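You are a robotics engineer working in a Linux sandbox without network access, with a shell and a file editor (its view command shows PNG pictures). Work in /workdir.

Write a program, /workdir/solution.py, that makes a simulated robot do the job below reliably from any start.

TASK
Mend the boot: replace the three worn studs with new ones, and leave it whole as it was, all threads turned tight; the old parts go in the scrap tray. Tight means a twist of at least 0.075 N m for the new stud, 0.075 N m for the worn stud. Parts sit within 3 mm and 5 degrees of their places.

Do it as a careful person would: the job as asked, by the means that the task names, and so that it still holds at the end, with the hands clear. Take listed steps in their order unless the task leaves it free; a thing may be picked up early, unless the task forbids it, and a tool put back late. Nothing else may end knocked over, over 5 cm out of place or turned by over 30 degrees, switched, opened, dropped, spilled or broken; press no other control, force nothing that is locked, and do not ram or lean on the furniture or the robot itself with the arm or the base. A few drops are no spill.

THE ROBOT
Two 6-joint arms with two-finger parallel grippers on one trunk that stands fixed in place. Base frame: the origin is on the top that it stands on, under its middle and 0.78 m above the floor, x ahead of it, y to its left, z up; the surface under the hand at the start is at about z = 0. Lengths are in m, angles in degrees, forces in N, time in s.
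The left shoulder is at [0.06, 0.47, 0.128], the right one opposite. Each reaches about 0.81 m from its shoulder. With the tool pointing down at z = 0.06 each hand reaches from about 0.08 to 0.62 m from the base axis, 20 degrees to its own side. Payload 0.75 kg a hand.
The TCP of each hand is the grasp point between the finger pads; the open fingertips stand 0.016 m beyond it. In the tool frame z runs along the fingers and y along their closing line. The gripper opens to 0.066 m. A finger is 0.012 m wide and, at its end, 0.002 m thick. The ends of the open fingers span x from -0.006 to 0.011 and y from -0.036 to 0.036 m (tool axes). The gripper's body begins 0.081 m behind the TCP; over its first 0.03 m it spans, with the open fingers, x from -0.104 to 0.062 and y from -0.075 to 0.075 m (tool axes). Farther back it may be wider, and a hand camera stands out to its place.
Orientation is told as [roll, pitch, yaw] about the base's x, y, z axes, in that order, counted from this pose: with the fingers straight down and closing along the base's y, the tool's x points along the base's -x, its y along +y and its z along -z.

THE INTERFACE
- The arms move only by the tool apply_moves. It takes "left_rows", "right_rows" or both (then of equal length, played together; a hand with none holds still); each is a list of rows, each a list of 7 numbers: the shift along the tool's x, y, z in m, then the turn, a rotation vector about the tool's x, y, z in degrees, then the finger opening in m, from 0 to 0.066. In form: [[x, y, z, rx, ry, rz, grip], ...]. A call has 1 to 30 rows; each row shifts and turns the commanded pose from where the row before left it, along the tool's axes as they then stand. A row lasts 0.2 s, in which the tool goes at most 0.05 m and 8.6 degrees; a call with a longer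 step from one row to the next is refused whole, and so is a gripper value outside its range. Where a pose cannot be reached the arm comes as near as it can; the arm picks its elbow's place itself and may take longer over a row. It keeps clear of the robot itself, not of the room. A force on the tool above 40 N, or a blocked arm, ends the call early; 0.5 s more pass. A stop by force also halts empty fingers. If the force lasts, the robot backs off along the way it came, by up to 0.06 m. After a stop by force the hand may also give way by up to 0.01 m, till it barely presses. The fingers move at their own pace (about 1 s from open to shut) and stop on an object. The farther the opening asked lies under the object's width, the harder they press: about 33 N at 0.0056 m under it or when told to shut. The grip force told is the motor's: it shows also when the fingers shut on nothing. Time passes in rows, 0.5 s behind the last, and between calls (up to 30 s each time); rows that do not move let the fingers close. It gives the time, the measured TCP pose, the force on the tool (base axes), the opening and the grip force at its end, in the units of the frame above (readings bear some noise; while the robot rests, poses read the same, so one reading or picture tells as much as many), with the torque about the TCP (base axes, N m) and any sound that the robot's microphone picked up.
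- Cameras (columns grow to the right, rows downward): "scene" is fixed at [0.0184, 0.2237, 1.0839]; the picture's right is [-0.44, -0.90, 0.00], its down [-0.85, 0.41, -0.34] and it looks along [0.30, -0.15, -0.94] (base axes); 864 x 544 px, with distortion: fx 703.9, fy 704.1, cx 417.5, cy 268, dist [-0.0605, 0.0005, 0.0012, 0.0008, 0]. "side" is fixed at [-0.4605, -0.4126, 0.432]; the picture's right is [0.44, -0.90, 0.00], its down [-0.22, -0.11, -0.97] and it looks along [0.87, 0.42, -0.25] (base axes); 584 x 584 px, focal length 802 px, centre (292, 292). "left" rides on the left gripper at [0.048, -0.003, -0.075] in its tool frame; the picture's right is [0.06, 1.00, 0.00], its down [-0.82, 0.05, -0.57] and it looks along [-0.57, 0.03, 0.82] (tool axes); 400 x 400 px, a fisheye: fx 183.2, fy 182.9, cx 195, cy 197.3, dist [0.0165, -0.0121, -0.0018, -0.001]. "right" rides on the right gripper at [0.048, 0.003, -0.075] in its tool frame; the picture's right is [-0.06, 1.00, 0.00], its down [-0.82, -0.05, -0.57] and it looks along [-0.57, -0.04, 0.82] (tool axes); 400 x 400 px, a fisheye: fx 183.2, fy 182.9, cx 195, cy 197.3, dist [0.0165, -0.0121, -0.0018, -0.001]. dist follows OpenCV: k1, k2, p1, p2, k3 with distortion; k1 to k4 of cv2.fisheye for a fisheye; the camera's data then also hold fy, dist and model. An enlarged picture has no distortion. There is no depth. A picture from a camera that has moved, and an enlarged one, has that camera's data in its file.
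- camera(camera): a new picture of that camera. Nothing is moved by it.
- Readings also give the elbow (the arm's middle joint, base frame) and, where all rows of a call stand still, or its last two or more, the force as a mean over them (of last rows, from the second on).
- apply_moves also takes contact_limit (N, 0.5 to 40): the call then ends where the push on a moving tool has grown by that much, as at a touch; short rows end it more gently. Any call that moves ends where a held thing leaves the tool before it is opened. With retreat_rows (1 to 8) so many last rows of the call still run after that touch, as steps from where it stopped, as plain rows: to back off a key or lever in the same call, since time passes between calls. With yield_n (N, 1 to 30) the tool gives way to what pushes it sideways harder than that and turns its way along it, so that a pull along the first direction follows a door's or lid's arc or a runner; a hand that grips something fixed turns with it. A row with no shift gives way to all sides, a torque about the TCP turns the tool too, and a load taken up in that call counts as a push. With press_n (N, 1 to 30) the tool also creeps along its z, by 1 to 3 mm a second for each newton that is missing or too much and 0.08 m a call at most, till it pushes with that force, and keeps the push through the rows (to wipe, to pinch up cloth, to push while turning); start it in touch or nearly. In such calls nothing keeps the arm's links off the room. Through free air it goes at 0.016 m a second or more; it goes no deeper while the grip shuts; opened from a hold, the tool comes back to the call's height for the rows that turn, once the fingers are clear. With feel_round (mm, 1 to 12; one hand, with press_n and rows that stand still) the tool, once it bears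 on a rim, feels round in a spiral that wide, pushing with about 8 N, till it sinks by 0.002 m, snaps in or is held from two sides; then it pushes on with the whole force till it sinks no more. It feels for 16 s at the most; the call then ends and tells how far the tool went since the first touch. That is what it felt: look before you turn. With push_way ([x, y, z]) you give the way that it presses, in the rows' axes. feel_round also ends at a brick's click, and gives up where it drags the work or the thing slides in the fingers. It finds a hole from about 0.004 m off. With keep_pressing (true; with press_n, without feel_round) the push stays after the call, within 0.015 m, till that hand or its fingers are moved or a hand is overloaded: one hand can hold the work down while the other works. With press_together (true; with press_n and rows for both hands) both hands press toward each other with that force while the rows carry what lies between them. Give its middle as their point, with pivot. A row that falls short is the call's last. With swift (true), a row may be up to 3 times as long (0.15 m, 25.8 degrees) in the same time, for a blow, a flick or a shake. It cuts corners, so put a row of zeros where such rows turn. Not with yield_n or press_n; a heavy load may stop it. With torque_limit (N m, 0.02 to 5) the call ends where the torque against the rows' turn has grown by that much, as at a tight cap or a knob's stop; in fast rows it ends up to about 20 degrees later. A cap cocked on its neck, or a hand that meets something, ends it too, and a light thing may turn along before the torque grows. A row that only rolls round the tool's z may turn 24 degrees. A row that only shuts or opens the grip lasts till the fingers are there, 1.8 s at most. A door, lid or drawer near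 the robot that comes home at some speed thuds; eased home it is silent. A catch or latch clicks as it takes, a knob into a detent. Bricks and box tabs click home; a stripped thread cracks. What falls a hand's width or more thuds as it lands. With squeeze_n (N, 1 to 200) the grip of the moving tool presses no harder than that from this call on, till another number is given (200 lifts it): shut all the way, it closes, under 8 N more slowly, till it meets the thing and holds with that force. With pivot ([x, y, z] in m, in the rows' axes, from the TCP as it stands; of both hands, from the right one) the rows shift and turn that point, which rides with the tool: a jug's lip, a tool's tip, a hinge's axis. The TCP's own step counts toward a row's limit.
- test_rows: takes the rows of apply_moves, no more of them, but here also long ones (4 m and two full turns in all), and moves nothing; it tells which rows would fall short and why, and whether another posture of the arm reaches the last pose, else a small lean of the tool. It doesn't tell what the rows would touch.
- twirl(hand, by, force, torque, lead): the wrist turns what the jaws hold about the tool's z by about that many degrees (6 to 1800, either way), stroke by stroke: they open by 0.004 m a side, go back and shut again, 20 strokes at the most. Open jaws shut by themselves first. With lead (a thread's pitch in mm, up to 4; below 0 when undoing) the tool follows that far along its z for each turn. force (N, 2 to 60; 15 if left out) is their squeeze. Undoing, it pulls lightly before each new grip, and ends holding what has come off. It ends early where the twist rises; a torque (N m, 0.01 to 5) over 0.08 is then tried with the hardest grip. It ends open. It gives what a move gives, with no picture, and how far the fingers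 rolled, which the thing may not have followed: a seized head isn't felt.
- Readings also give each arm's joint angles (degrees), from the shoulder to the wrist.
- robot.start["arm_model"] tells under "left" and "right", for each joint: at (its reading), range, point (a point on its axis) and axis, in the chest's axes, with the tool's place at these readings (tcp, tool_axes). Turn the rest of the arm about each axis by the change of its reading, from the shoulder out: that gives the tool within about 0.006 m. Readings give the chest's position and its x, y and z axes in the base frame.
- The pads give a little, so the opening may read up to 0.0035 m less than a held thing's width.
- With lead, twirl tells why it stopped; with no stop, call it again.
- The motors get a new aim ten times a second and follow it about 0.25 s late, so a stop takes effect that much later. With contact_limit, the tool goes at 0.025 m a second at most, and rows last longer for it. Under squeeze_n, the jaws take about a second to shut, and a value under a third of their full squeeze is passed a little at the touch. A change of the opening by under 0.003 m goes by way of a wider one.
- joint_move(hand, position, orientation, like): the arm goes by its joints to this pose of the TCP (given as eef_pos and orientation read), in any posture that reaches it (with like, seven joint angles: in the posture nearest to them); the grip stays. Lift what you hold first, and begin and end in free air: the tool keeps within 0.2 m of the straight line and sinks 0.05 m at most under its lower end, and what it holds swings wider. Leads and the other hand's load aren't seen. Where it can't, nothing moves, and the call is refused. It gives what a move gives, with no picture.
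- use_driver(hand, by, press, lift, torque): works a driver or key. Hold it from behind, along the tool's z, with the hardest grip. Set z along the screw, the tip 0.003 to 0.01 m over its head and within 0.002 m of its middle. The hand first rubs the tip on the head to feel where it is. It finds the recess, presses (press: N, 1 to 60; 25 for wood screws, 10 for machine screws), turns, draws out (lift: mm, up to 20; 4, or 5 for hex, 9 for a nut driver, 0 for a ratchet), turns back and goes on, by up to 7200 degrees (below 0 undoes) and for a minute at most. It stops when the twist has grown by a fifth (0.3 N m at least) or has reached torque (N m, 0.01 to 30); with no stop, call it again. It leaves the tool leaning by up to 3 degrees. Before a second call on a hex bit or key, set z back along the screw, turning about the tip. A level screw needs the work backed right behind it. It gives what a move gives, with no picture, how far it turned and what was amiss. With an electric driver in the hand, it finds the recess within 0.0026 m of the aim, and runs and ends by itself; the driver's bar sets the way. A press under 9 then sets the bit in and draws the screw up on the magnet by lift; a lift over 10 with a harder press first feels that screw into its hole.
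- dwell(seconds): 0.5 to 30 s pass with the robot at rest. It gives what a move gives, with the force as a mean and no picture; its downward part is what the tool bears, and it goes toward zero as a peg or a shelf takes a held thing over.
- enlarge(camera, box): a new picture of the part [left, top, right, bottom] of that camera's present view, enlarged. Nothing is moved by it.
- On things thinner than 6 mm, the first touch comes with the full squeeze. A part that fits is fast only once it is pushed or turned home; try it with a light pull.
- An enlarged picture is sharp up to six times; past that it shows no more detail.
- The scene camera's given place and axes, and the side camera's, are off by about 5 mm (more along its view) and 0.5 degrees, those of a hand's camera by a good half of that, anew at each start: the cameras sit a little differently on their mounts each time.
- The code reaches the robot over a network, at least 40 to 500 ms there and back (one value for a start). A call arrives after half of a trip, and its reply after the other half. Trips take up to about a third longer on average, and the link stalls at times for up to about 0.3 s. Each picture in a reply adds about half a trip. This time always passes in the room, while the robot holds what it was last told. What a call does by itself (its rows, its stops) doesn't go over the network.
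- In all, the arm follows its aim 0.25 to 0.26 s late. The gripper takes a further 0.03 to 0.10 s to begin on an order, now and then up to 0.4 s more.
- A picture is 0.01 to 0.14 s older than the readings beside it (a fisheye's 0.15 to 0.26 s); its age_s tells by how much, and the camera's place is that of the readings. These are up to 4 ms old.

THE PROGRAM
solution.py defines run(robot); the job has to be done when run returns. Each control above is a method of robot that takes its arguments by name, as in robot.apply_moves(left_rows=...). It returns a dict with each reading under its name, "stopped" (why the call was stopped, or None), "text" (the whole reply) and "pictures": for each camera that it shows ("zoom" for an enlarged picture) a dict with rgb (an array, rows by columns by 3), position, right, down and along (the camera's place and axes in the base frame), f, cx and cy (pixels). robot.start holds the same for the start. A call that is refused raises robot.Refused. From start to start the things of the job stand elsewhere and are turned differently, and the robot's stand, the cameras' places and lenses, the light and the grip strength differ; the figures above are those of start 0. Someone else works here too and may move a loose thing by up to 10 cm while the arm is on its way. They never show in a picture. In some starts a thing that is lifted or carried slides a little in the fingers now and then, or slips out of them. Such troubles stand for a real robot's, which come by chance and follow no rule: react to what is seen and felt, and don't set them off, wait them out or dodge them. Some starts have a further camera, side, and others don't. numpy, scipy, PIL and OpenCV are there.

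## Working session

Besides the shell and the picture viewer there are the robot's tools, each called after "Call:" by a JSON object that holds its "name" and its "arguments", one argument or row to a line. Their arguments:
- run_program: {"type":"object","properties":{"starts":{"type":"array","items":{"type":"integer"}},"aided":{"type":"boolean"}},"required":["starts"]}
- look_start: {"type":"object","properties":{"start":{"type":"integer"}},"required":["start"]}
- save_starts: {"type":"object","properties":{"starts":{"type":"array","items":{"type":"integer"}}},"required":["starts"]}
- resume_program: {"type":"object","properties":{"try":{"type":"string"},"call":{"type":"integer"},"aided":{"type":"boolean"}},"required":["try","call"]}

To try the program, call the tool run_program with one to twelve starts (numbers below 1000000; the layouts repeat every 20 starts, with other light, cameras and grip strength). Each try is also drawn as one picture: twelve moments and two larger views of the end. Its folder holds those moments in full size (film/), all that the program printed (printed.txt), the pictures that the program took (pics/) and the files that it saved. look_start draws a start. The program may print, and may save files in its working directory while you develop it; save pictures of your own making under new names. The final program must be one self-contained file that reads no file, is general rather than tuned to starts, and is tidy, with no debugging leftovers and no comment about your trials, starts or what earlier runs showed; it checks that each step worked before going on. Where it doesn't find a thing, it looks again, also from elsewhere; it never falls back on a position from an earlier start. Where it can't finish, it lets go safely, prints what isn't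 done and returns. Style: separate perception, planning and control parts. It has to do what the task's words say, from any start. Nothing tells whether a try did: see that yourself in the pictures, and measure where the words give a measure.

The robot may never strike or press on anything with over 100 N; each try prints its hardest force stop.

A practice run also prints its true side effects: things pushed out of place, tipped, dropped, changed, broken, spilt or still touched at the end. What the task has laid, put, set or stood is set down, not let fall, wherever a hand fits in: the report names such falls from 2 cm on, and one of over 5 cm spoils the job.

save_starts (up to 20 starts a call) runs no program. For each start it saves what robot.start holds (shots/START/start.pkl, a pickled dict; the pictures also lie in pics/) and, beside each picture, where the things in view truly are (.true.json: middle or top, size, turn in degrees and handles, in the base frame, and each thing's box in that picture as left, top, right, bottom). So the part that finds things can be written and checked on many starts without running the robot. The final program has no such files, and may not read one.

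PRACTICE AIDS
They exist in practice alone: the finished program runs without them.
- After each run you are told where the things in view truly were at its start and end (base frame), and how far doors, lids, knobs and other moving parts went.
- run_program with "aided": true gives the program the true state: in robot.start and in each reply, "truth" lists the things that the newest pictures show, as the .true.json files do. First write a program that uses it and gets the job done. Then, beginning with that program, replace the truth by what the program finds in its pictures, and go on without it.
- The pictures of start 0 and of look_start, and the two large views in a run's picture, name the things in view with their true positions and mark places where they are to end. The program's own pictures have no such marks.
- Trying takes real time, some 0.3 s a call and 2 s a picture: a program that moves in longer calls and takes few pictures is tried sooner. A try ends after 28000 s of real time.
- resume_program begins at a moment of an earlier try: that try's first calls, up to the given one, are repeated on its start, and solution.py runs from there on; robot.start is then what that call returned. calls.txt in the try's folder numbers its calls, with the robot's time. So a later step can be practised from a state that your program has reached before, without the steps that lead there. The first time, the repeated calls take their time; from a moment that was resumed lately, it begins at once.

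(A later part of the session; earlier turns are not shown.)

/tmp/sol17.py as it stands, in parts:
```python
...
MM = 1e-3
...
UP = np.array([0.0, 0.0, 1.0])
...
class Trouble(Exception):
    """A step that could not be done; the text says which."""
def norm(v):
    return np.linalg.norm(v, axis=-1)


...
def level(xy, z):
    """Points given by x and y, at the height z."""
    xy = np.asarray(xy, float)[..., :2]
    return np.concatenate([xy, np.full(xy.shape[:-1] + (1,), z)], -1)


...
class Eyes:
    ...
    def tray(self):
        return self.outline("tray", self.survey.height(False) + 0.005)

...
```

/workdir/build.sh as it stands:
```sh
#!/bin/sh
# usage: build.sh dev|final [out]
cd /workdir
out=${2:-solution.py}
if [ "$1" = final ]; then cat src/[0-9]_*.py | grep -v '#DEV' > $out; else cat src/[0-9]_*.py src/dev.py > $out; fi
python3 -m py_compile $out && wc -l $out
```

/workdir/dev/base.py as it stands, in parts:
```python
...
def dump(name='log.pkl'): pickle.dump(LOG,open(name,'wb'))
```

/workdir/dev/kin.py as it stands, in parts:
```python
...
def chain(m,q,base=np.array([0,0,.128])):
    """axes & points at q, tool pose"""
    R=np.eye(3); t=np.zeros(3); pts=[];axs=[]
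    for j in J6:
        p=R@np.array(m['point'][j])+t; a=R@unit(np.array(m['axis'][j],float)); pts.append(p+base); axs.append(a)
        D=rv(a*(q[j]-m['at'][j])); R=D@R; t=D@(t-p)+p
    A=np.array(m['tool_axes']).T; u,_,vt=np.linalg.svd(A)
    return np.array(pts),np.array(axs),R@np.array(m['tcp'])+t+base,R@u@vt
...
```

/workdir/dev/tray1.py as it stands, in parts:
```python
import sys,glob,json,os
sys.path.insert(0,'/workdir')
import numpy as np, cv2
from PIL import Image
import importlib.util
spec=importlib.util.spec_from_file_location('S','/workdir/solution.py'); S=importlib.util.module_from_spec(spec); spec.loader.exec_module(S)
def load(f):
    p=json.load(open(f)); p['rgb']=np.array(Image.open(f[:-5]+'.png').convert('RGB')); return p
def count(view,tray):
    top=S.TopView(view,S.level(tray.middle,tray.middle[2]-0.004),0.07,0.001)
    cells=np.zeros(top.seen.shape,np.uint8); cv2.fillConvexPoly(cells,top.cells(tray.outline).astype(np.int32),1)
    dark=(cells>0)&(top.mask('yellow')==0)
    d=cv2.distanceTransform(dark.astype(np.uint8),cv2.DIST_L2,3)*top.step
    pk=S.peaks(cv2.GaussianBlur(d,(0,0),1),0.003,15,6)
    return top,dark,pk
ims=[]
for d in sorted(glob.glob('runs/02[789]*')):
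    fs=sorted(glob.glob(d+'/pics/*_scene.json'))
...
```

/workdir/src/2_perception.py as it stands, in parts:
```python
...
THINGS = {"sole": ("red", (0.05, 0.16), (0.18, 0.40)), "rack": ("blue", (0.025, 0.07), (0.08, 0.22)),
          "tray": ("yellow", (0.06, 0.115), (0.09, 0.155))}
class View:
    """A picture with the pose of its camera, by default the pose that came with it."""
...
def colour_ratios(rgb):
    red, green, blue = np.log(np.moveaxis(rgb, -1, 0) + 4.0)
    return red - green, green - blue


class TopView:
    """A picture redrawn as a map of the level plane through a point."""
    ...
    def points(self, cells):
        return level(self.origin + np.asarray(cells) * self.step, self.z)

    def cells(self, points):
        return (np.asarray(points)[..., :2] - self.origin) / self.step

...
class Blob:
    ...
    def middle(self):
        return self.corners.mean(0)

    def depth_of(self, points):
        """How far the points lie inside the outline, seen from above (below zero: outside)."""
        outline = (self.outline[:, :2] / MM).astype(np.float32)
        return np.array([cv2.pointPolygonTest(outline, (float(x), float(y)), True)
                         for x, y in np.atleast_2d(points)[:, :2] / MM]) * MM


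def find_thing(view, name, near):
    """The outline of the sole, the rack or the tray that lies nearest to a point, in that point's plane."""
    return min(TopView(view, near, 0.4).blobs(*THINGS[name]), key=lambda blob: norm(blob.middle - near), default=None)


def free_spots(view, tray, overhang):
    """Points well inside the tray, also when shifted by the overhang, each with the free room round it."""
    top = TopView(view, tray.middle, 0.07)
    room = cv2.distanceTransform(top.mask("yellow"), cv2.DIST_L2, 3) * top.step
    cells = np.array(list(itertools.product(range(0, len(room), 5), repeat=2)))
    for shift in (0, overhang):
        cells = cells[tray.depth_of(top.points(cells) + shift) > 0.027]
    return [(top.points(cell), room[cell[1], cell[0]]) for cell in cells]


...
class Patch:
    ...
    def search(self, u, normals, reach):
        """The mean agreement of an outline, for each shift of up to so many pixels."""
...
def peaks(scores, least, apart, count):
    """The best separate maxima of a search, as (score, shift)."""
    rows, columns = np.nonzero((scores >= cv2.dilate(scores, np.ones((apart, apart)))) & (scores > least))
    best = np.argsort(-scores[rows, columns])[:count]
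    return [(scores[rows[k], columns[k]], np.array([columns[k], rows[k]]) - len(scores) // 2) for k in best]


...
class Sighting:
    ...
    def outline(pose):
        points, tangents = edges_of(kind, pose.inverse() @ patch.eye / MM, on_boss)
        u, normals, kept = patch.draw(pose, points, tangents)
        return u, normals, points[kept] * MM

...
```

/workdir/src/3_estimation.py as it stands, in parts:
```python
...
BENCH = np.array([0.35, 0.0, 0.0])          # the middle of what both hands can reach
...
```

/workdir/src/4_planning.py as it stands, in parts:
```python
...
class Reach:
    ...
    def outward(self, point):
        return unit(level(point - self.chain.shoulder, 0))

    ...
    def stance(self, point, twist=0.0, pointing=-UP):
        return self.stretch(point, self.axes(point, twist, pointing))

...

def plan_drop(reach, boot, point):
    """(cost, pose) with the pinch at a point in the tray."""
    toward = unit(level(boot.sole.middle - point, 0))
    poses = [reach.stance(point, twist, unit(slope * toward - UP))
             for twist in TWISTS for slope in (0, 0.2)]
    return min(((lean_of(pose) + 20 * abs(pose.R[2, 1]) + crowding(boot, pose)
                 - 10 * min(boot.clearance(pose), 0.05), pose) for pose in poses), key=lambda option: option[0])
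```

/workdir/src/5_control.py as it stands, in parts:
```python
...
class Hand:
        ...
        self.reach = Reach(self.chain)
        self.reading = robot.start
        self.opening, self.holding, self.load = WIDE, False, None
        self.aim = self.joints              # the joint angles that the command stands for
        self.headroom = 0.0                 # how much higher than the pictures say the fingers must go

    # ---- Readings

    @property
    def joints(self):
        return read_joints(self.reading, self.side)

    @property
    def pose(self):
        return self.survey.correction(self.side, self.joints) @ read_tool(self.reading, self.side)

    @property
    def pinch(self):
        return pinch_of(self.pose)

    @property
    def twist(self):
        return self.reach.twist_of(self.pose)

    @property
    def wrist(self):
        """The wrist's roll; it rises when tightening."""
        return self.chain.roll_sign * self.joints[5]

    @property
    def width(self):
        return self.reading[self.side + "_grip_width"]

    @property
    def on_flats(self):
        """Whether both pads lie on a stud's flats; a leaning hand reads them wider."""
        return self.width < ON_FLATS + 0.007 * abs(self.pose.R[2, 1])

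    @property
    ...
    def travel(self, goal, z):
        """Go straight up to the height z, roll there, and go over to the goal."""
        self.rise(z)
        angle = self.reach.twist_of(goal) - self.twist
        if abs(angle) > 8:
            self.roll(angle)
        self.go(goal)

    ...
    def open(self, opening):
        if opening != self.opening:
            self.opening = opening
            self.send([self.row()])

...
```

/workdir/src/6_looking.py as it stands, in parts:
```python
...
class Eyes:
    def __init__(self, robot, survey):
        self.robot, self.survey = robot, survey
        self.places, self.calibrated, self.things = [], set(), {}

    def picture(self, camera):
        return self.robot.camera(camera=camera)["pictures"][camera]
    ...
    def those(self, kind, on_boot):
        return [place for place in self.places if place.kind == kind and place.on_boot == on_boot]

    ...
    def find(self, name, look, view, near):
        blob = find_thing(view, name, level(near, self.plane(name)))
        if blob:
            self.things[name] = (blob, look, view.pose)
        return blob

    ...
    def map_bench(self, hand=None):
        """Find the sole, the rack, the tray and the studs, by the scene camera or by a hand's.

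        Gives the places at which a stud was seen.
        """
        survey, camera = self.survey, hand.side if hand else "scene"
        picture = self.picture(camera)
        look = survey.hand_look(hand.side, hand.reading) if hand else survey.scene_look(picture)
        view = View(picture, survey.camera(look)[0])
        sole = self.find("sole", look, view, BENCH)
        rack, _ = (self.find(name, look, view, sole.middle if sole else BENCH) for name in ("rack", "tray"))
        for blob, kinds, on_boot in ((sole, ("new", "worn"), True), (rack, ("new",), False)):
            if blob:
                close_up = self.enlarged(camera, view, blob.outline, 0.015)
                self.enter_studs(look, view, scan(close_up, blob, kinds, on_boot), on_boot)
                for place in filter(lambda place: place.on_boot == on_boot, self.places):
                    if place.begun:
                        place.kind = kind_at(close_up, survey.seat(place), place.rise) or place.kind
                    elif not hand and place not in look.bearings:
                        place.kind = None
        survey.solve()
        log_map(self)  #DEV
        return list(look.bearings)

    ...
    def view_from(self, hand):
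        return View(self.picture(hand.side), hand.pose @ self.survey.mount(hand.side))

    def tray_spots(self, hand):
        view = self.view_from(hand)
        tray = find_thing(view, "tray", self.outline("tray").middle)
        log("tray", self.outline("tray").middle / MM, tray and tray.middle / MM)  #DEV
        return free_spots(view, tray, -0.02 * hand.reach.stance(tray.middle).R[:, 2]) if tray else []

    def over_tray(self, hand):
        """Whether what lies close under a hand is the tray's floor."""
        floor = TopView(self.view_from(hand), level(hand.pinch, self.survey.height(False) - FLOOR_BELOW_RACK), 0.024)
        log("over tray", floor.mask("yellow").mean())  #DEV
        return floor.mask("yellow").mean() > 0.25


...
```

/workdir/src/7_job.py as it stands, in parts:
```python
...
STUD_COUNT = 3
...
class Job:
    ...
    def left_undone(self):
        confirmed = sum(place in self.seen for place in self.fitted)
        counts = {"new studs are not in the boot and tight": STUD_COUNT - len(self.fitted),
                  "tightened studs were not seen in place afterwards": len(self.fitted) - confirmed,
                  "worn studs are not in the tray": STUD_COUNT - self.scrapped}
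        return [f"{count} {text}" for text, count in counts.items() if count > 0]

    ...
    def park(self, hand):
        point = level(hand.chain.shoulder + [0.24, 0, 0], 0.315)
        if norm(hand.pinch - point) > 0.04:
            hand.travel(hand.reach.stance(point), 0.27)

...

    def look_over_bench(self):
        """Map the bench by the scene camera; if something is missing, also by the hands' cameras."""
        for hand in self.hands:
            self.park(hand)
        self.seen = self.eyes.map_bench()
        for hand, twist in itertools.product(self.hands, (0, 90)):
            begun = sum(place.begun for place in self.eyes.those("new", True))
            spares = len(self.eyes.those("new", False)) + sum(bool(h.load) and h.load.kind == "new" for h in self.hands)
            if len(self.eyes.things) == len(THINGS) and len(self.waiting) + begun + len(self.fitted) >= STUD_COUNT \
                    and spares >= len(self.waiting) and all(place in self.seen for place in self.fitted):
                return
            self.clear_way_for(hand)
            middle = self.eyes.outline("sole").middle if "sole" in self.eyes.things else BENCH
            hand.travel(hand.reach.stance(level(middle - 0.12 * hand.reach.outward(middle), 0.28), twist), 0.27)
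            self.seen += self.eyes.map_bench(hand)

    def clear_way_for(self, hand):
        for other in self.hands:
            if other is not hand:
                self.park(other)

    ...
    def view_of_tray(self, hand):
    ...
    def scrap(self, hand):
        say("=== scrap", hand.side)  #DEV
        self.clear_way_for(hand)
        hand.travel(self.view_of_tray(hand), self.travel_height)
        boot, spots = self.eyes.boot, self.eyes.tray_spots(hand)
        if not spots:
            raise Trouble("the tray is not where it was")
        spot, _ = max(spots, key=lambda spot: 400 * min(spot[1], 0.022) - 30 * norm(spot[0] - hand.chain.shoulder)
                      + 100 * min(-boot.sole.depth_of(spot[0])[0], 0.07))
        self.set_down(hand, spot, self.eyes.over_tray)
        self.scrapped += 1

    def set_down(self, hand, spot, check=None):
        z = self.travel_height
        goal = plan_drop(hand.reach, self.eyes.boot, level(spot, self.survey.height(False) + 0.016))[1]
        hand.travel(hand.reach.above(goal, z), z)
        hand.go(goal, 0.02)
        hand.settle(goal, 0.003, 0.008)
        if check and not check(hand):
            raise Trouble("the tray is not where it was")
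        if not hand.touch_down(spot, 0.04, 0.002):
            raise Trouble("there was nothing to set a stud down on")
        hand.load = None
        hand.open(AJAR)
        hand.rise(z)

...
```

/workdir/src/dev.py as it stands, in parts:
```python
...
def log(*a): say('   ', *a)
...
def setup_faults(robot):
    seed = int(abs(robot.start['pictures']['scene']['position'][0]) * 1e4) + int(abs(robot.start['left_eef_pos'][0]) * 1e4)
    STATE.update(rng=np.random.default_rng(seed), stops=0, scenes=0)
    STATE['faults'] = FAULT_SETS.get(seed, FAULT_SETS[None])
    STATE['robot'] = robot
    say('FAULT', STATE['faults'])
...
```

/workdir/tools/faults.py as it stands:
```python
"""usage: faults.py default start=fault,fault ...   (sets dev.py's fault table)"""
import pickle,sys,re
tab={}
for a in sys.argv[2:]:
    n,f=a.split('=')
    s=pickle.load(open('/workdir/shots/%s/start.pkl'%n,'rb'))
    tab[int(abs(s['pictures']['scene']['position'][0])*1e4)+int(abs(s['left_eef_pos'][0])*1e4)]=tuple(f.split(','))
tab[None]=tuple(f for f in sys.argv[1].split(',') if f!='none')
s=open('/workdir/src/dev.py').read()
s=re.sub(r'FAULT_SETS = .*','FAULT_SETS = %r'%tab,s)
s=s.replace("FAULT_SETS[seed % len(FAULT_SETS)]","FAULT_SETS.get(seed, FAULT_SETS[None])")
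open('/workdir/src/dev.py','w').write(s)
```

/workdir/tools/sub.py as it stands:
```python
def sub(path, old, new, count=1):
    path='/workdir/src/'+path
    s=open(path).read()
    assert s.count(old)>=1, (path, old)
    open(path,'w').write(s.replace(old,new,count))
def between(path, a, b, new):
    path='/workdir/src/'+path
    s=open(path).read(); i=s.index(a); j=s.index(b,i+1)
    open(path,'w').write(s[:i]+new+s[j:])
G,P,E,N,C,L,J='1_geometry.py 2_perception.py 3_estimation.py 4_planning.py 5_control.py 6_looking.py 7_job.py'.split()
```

View /tmp/tray.png

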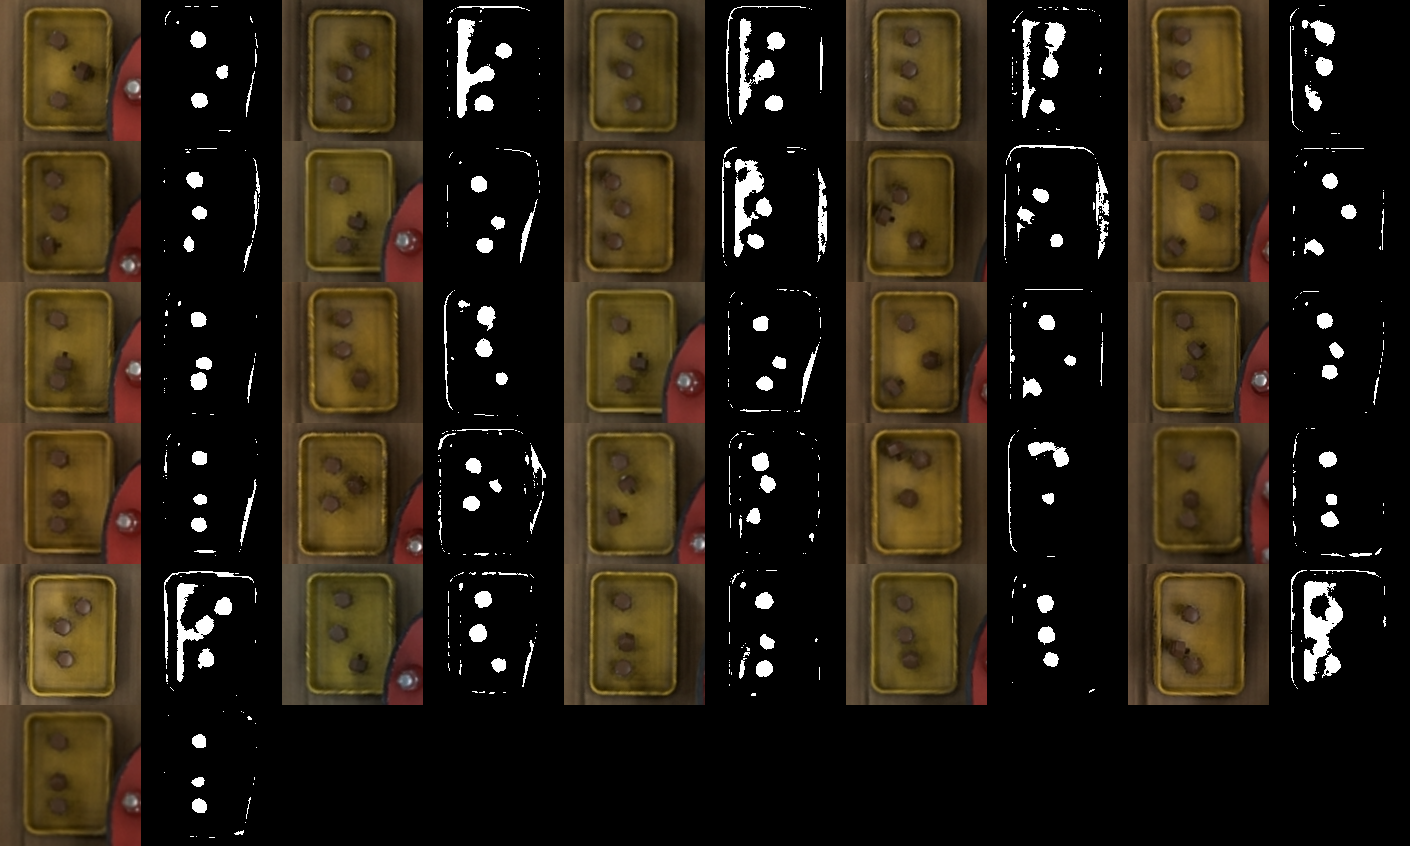

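```bash
cd /workdir && cat > dev/tray2.py <<'E'
exec(open('dev/tray1.py').read().split('def count')[0])
import re
def count(view,tray):
    top=S.TopView(view,S.level(tray.middle,tray.middle[2]-0.004),0.07)
    redness=S.colour_ratios(top.rgb)[0].astype(np.float32)
    inside=np.zeros(top.seen.shape,np.uint8); cv2.fillConvexPoly(inside,top.cells(tray.outline).astype(np.int32),1)
    inside=cv2.erode(inside,np.ones((9,9),np.uint8))>0
    ex=cv2.GaussianBlur(redness-np.median(redness[inside]),(0,0),1.5)*inside
    return top,ex,S.peaks(ex,0.02,7,6)
ims=[];R=[]
for d in sorted(glob.glob('runs/02[789]*')):
    fs=[f for f in sorted(glob.glob(d+'/pics/*.json')) if 'true' not in f]
    sc=[f for f in fs if 'scene' in f]
    row=[]
    items=[(sc[0],0),(sc[-1],3)]
    # hand pictures in pairs: tray view, then the close one
    hp=[(f,json.load(open(f))) for f in fs if re.search('_(left|right).json',f)]
    k=0
    for (f,p),(g,q) in zip(hp,hp[1:]):
        if q['position'][2]<0.15 and q['position'][1]<[ -0.1,0.08][1] and p['position'][2]>.2 and S.find_thing(S.View(load(f)),'tray',np.array([.3,-.1,.029])) and abs(q['position'][1]-S.find_thing(S.View(load(sc[0])),'tray',np.array([.3,-.1,.029])).middle[1] if S.find_thing(S.View(load(sc[0])),'tray',np.array([.3,-.1,.029])) else 1)<.1:
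            items.append((f,k)); k+=1
    for f,n in items:
        v=S.View(load(f)); t=S.find_thing(v,'tray',np.array([.3,-.1,.029]))
        if not t: continue
        top,ex,pk=count(v,t); sc_=[float(p[0]) for p in pk]+[0]*6
        R.append((d[5:],os.path.basename(f),n,min(sc_[:n]) if n else 9,sc_[n]))
        ims.append(cv2.resize(np.hstack([top.rgb,np.repeat(np.clip(ex*1000,0,255).astype(np.uint8)[...,None],3,2)]),None,fx=1.2,fy=1.2))
print(len(R)); print('weakest true',[(r[0],r[1],r[2],round(r[3],2)) for r in sorted(R,key=lambda r:r[3])[:8]])
print('strongest false',[(r[0],r[1],r[2],round(r[4],2)) for r in sorted(R,key=lambda r:-r[4])[:12]])
ims=ims[:90]
while len(ims)%10: ims.append(ims[0]*0)
Image.fromarray(np.vstack([np.hstack(ims[i:i+10]) for i in range(0,len(ims),10)])).save('/tmp/tray.png')
E
python3 dev/tray2.py
```

```text
118
weakest true [('027_start619', '463_left.json', 2, 0.04), ('027_start600', '263_right.json', 1, 0.04), ('027_start19', '641_scene.json', 3, 0.04), ('027_start16', '604_scene.json', 3, 0.05), ('027_start627', '593_scene.json', 3, 0.05), ('029_start820', '599_scene.json', 3, 0.05), ('029_start816', '446_left.json', 2, 0.05), ('027_start619', '283_left.json', 1, 0.05)]
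strongest false [('027_start619', '000_scene.json', 0, 0.15), ('028_start706', '000_scene.json', 0, 0.12), ('027_start616', '000_scene.json', 0, 0.12), ('027_start619', '588_scene.json', 3, 0.1), ('028_start602', '078_right.json', 0, 0.08), ('027_start616', '552_scene.json', 3, 0.08), ('029_start839', '496_left.json', 2, 0.08), ('027_start602', '078_right.json', 0, 0.07), ('029_start602', '271_right.json', 1, 0.07), ('029_start839', '626_scene.json', 3, 0.07), ('027_start602', '578_scene.json', 3, 0.07), ('028_start703', '626_scene.json', 3, 0.07)]
```

View /tmp/tray.png

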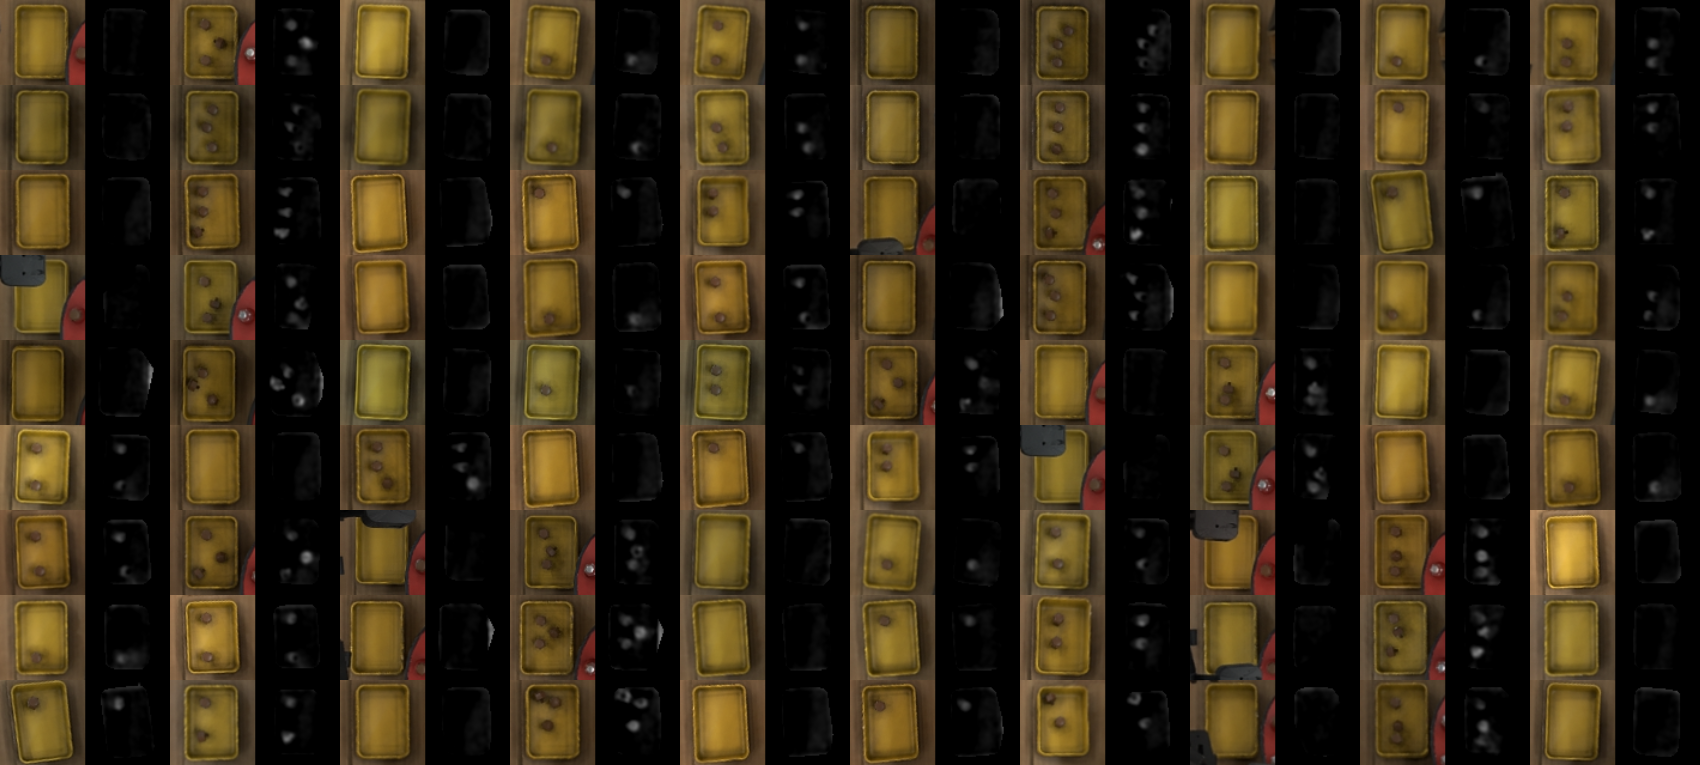

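```bash
cd /workdir && python3 - <<'E'
s=open('dev/tray2.py').read()
a=s.index('def count'); b=s.index('ims=[];R=[]')
s=s[:a]+'''
import sys
WG,WB,SIG,ER=[float(x) for x in sys.argv[1:5]]
def count(view,tray):
    top=S.TopView(view,S.level(tray.middle,tray.middle[2]-0.004),0.07)
    r,g,b=np.log(np.moveaxis(top.rgb,-1,0)+4.0)
    y=cv2.GaussianBlur((WG*g-WB*b).astype(np.float32),(0,0),SIG)
    xx,yy,xy=(cv2.Sobel(y,-1,*o)/4*SIG**2 for o in ((2,0),(0,2),(1,1)))
    ex=(xx+yy)/2-np.hypot((xx-yy)/2,xy)
    inside=np.zeros(top.seen.shape,np.uint8); cv2.fillConvexPoly(inside,top.cells(tray.outline).astype(np.int32),1)
    inside=cv2.erode(inside,np.ones((int(ER),int(ER)),np.uint8))>0
    ex=ex*inside
    return top,ex*2,S.peaks(ex,0.0,7,6)
'''+s[b:]
s=s.replace("round(r[3],2)","round(r[3],3)").replace("round(r[4],2)","round(r[4],3)").replace("[:8]","[:5]").replace("[:12]","[:5]")
s=s.replace("    for f,n in items:","    ITEMS+=items\n    for f,n in items:").replace("ims=[];R=[]","ims=[];R=[];ITEMS=[]")
s+="\nimport pickle; pickle.dump(ITEMS,open('/tmp/items.pkl','wb'))\n"
open('dev/tray2.py','w').write(s)
E
python3 dev/tray2.py 1 0 3 11
python3 - <<'E'
import sys; sys.argv=['x','1','0','3','11']
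s=open('/workdir/dev/tray2.py').read().split('ims=[];R=[]')[0]
exec(s)
import pickle
D=[]
for f,n in pickle.load(open('/tmp/items.pkl','rb')):
    v=S.View(load(f)); t=S.find_thing(v,'tray',np.array([.3,-.1,.029]))
    if t and not (n==0 and 'scene' in f): D.append((f,n,v,t))
for WG,WB in ((1,0),(1,1),(2,1),(1.5,1)):
  for SIG in (2.5,3,3.5):
    for ER in (9,13):
        R=[]
        for f,n,v,t in D:
            sc=[float(p[0]) for p in count(v,t)[2]]+[0]*6; R.append((min(sc[:n]) if n else 9,sc[n]))
        R=np.array(R); print(WG,WB,SIG,ER,np.sort(R[:,0])[:4].round(3).tolist(),np.sort(R[:,1])[::-1][:4].round(3).tolist())
E
```

```text
  File "/workdir/dev/tray2.py", line 1
    exec(open('dev/tray1.py').read().split('
                                           ^
SyntaxError: unterminated string literal (detected at line 1)
Traceback (most recent call last):
  File "<stdin>", line 3, in <module>
  File "<string>", line 1
    exec(open('dev/tray1.py').read().split('
                                           ^
SyntaxError: unterminated string literal (detected at line 1)
```

```bash
cd /workdir && python3 - <<'E'
s=open('dev/tray2.py').read()
s=open('dev/tray1.py').read().split('def count')[0]+'import re\n'+s[s.index('import sys\nWG'):]
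open('dev/tray2.py','w').write(s)
E
python3 dev/tray2.py 1 0 3 11
python3 - <<'E'
import sys; sys.argv=['x','1','0','3','11']
s=open('/workdir/dev/tray2.py').read().split('ims=[];R=[]')[0]
exec(s)
import pickle
D=[]
for f,n in pickle.load(open('/tmp/items.pkl','rb')):
    v=S.View(load(f)); t=S.find_thing(v,'tray',np.array([.3,-.1,.029]))
    if t and not (n==0 and 'scene' in f): D.append((f,n,v,t))
for WG,WB in ((1,0),(1,1),(2,1),(1.5,1)):
  for SIG in (2.5,3,3.5):
    for ER in (9,13):
        R=[]
        for f,n,v,t in D:
            sc=[float(p[0]) for p in count(v,t)[2]]+[0]*6; R.append((min(sc[:n]) if n else 9,sc[n]))
        R=np.array(R); print(WG,WB,SIG,ER,np.sort(R[:,0])[:4].round(3).tolist(),np.sort(R[:,1])[::-1][:4].round(3).tolist())
E
```

```text
118
weakest true [('029_start830', '598_scene.json', 3, 0.042), ('028_start1', '635_scene.json', 3, 0.046), ('028_start710', '610_scene.json', 3, 0.048), ('029_start847', '567_scene.json', 3, 0.051), ('028_start706', '665_scene.json', 3, 0.054)]
strongest false [('029_start811', '085_left.json', 0, 0.141), ('028_start701', '084_left.json', 0, 0.12), ('029_start820', '000_scene.json', 0, 0.11), ('029_start820', '451_left.json', 2, 0.1), ('027_start16', '093_left.json', 0, 0.099)]
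1 0 2.5 9 [0.043, 0.05, 0.053, 0.056] [0.168, 0.145, 0.13, 0.127]
1 0 2.5 13 [0.039, 0.043, 0.043, 0.045] [0.107, 0.102, 0.094, 0.083]
1 0 3 9 [0.042, 0.054, 0.058, 0.059] [0.169, 0.14, 0.124, 0.118]
1 0 3 13 [0.037, 0.038, 0.042, 0.046] [0.097, 0.083, 0.079, 0.074]
1 0 3.5 9 [0.04, 0.042, 0.043, 0.052] [0.152, 0.122, 0.114, 0.108]
1 0 3.5 13 [0.037, 0.04, 0.042, 0.043] [0.103, 0.088, 0.083, 0.075]
1 1 2.5 9 [0.077, 0.097, 0.099, 0.099] [0.138, 0.125, 0.124, 0.123]
1 1 2.5 13 [0.077, 0.097, 0.099, 0.099] [0.138, 0.124, 0.123, 0.12]
1 1 3 9 [0.072, 0.087, 0.091, 0.094] [0.108, 0.104, 0.1, 0.097]
1 1 3 13 [0.072, 0.087, 0.091, 0.094] [0.108, 0.104, 0.1, 0.097]
1 1 3.5 9 [0.063, 0.069, 0.07, 0.077] [0.093, 0.088, 0.086, 0.083]
1 1 3.5 13 [0.063, 0.069, 0.07, 0.077] [0.093, 0.088, 0.086, 0.083]
2 1 2.5 9 [0.106, 0.119, 0.142, 0.142] [0.166, 0.154, 0.146, 0.145]
2 1 2.5 13 [0.106, 0.119, 0.142, 0.142] [0.166, 0.154, 0.146, 0.138]
2 1 3 9 [0.108, 0.132, 0.145, 0.162] [0.128, 0.117, 0.116, 0.112]
2 1 3 13 [0.108, 0.132, 0.145, 0.162] [0.128, 0.116, 0.112, 0.112]
2 1 3.5 9 [0.12, 0.135, 0.16, 0.179] [0.108, 0.096, 0.088, 0.087]
2 1 3.5 13 [0.12, 0.135, 0.16, 0.179] [0.108, 0.096, 0.088, 0.087]
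1.5 1 2.5 9 [0.098, 0.1, 0.125, 0.129] [0.136, 0.131, 0.128, 0.124]
1.5 1 2.5 13 [0.098, 0.1, 0.125, 0.129] [0.136, 0.128, 0.124, 0.118]
1.5 1 3 9 [0.11, 0.117, 0.14, 0.141] [0.108, 0.103, 0.101, 0.1]
1.5 1 3 13 [0.11, 0.117, 0.14, 0.141] [0.108, 0.103, 0.101, 0.1]
1.5 1 3.5 9 [0.113, 0.116, 0.13, 0.15] [0.081, 0.08, 0.079, 0.077]
1.5 1 3.5 13 [0.113, 0.116, 0.13, 0.15] [0.081, 0.08, 0.079, 0.077]
```

```bash
cd /workdir && python3 - <<'E'
import sys; sys.argv=['x','1','0','3','11']
exec(open('/workdir/dev/tray2.py').read().split('ims=[];R=[]')[0])
import pickle
D=[]
for f,n in pickle.load(open('/tmp/items.pkl','rb')):
    if 'scene' in f: continue
    v=S.View(load(f)); t=S.find_thing(v,'tray',np.array([.3,-.1,.029]))
    if t: D.append((f,n,v,t))
def cover(view,tray,WG,TH,IN):
    top=S.TopView(view,tray.middle,0.07)
    r,g,b=np.log(np.moveaxis(top.rgb,-1,0)+4.0)
    y=(WG*g-b).ravel()
    cells=np.array(list(S.itertools.product(range(len(g)),repeat=2)))[:,::-1]
    y=y[tray.depth_of(top.points(cells))>IN]
    return (y<np.median(y)-TH).sum()*4
for WG,TH in ((1.5,.3),(1.5,.4),(2,.4),(2,.5),(1,.25)):
  for IN in (0.006,0.010):
    A=np.array([(n,cover(v,t,WG,TH,IN)) for f,n,v,t in D])
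    print(WG,TH,IN,[np.percentile(A[A[:,0]==n,1],[0,50,100]).astype(int).tolist() for n in range(3)])
E
```

```text
1.5 0.3 0.006 [[124, 256, 756], [256, 680, 1232], [528, 680, 1452]]
1.5 0.3 0.01 [[68, 180, 648], [240, 544, 996], [508, 628, 1192]]
1.5 0.4 0.006 [[0, 52, 228], [216, 364, 764], [428, 500, 864]]
1.5 0.4 0.01 [[0, 28, 120], [212, 324, 672], [412, 484, 776]]
2 0.4 0.006 [[176, 384, 660], [280, 724, 1152], [540, 724, 1304]]
2 0.4 0.01 [[176, 300, 512], [272, 716, 1016], [536, 684, 1196]]
2 0.5 0.006 [[16, 160, 380], [220, 428, 860], [464, 564, 1028]]
2 0.5 0.01 [[40, 124, 204], [232, 412, 764], [460, 536, 940]]
1 0.25 0.006 [[48, 204, 1220], [220, 532, 1136], [472, 692, 1304]]
1 0.25 0.01 [[16, 140, 656], [184, 416, 852], [420, 580, 924]]
```

```bash
cd /workdir && cp -r src src_v29 && PYTHONPATH=tools python3 - <<'E'
from sub import *
sub(P, "def free_spots(view, tray, overhang):", '''def count_scrap(view, tray):
    """How many studs lie in the tray: round spots that are darker and less yellow than its floor."""
    top = TopView(view, tray.middle - 0.004 * UP, 0.07)
    _, green, blue = np.log(np.moveaxis(top.rgb, -1, 0) + 4.0).astype(np.float32)
    shade = cv2.GaussianBlur(1.5 * green - blue, (0, 0), 0.007 / top.step)
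    xx, yy, xy = (cv2.Sobel(shade, -1, *order) for order in ((2, 0), (0, 2), (1, 1)))
    least_curvature = (xx + yy) / 2 - np.hypot((xx - yy) / 2, xy)
    spots = peaks(least_curvature, 0.031, 7, 50)
    log("scrap spots", [round(float(s), 3) for s, shift in peaks(least_curvature, 0.015, 7, 50) if tray.depth_of(tray.middle + level(shift * top.step, 0))[0] > 0.009])  #DEV
    return sum(tray.depth_of(tray.middle + level(shift * top.step, 0))[0] > 0.009 for _, shift in spots)


def free_spots(view, tray, overhang):''')
sub(L, "        self.places, self.calibrated, self.things = [], set(), {}\n", "        self.places, self.calibrated, self.things = [], set(), {}\n        self.in_tray = 0            # the studs that the last view of the tray showed\n")
sub(L, '''        rack, _ = (self.find(name, look, view, sole.middle if sole else BENCH) for name in ("rack", "tray"))
''', '''        rack, tray = (self.find(name, look, view, sole.middle if sole else BENCH) for name in ("rack", "tray"))
        if tray:
            self.in_tray = count_scrap(view, tray)
''')
between(L, "    def tray_spots(self, hand):", "    def over_tray", '''    def look_into_tray(self, hand):
        """Count the studs in the tray; gives the spots at which the hand can put another."""
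        view = self.view_from(hand)
        tray = find_thing(view, "tray", self.outline("tray").middle)
        log("tray", self.outline("tray").middle / MM, tray and tray.middle / MM)  #DEV
        if not tray:
            return []
        self.in_tray = count_scrap(view, tray)
        return free_spots(view, tray, -0.02 * hand.reach.stance(tray.middle).R[:, 2])

''')
between(J, "        hand.travel(self.view_of_tray(hand), self.travel_height)", "    def set_down", '''        view = self.view_of_tray(hand)
        hand.travel(view, self.travel_height)
        boot, spots = self.eyes.boot, self.eyes.look_into_tray(hand)
        if not spots:
            raise Trouble("the tray is not where it was")
        self.set_down(hand, choose_spot(hand.reach, boot, spots), self.eyes.over_tray)
        self.scrapped += 1
        hand.travel(view, self.travel_height)
        self.eyes.look_into_tray(hand)
        if self.eyes.in_tray < self.scrapped:
            raise Trouble("a worn stud was not seen in the tray")

''')
sub(N, "def plan_drop(reach, boot, point):", '''def choose_spot(reach, boot, spots):
    """From (point, free room) spots in the tray, one with room that is near the arm and away from the boot."""
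    return max(spots, key=lambda spot: 400 * min(spot[1], 0.022) - 30 * norm(spot[0] - reach.chain.shoulder)
               + 100 * min(-boot.sole.depth_of(spot[0])[0], 0.07))[0]


def plan_drop(reach, boot, point):''')
sub(J, '''"worn studs are not in the tray": STUD_COUNT - self.scrapped}''', '''"worn studs were not seen in the tray": STUD_COUNT - min(self.scrapped, self.eyes.in_tray)}''')
between(J, "    def look_over_bench(self):", "    def clear_way_for", '''    @property
    def all_found(self):
        """Whether the overviews account for everything that the job needs or has done."""
        eyes = self.eyes
        begun = sum(place.begun for place in eyes.those("new", True))
        spares = len(eyes.those("new", False)) + sum(hand.load.kind == "new" for hand in self.hands if hand.load)
        return all([len(eyes.things) == len(THINGS), len(self.waiting) + begun + len(self.fitted) >= STUD_COUNT,
                    spares >= len(self.waiting), set(self.fitted) <= set(self.seen), eyes.in_tray >= self.scrapped])

    def look_over_bench(self):
        """Map the bench by the scene camera; if something is missing, also by the hands' cameras."""
        for hand in self.hands:
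            self.park(hand)
        self.seen = self.eyes.map_bench()
        for hand, twist in itertools.product(self.hands, (0, 90)):
            if self.all_found:
                return
            self.clear_way_for(hand)
            middle = self.eyes.outline("sole").middle if "sole" in self.eyes.things else BENCH
            hand.travel(hand.reach.stance(level(middle - 0.12 * hand.reach.outward(middle), 0.28), twist), 0.27)
            self.seen += self.eyes.map_bench(hand)

''')
E
sh build.sh dev && python3 - <<'E'
import sys
exec(open('/workdir/dev/tray1.py').read().split('def count')[0])
import pickle
out=[]
S.log=lambda *a: out.append(a[1])
R=[]
for f,n in pickle.load(open('/tmp/items.pkl','rb')):
    v=S.View(load(f)); t=S.find_thing(v,'tray',np.array([.3,-.1,.029]))
    if t:
        c=S.count_scrap(v,t); sc=out[-1]+[0]*4
        R.append(('scene' in f,min(sc[:n]) if n else 9,sc[n]))
        if c!=n: print(f,n,c,out[-1])
R=np.array(R)
for k in (0,1): r=R[R[:,0]==k]; print('scene' if k else 'hand',np.sort(r[:,1])[:5].tolist(),np.sort(r[:,2])[::-1][:5].tolist())
E
```

```text
2006 solution.py
runs/027_start612/pics/000_scene.json 0 1 [0.058]
runs/028_start612/pics/000_scene.json 0 1 [0.058]
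runs/028_start703/pics/000_scene.json 0 1 [0.053]
runs/029_start820/pics/000_scene.json 0 1 [0.059]
hand [0.054, 0.054, 0.056, 0.057, 0.059] [0.027, 0.026, 0.026, 0.025, 0.024]
scene [0.037, 0.038, 0.043, 0.049, 0.05] [0.059, 0.058, 0.058, 0.053, 0.026]
```

```bash
cd /workdir && python3 tools/faults.py none 1=blind && sh build.sh dev
```

```text
2006 solution.py
```

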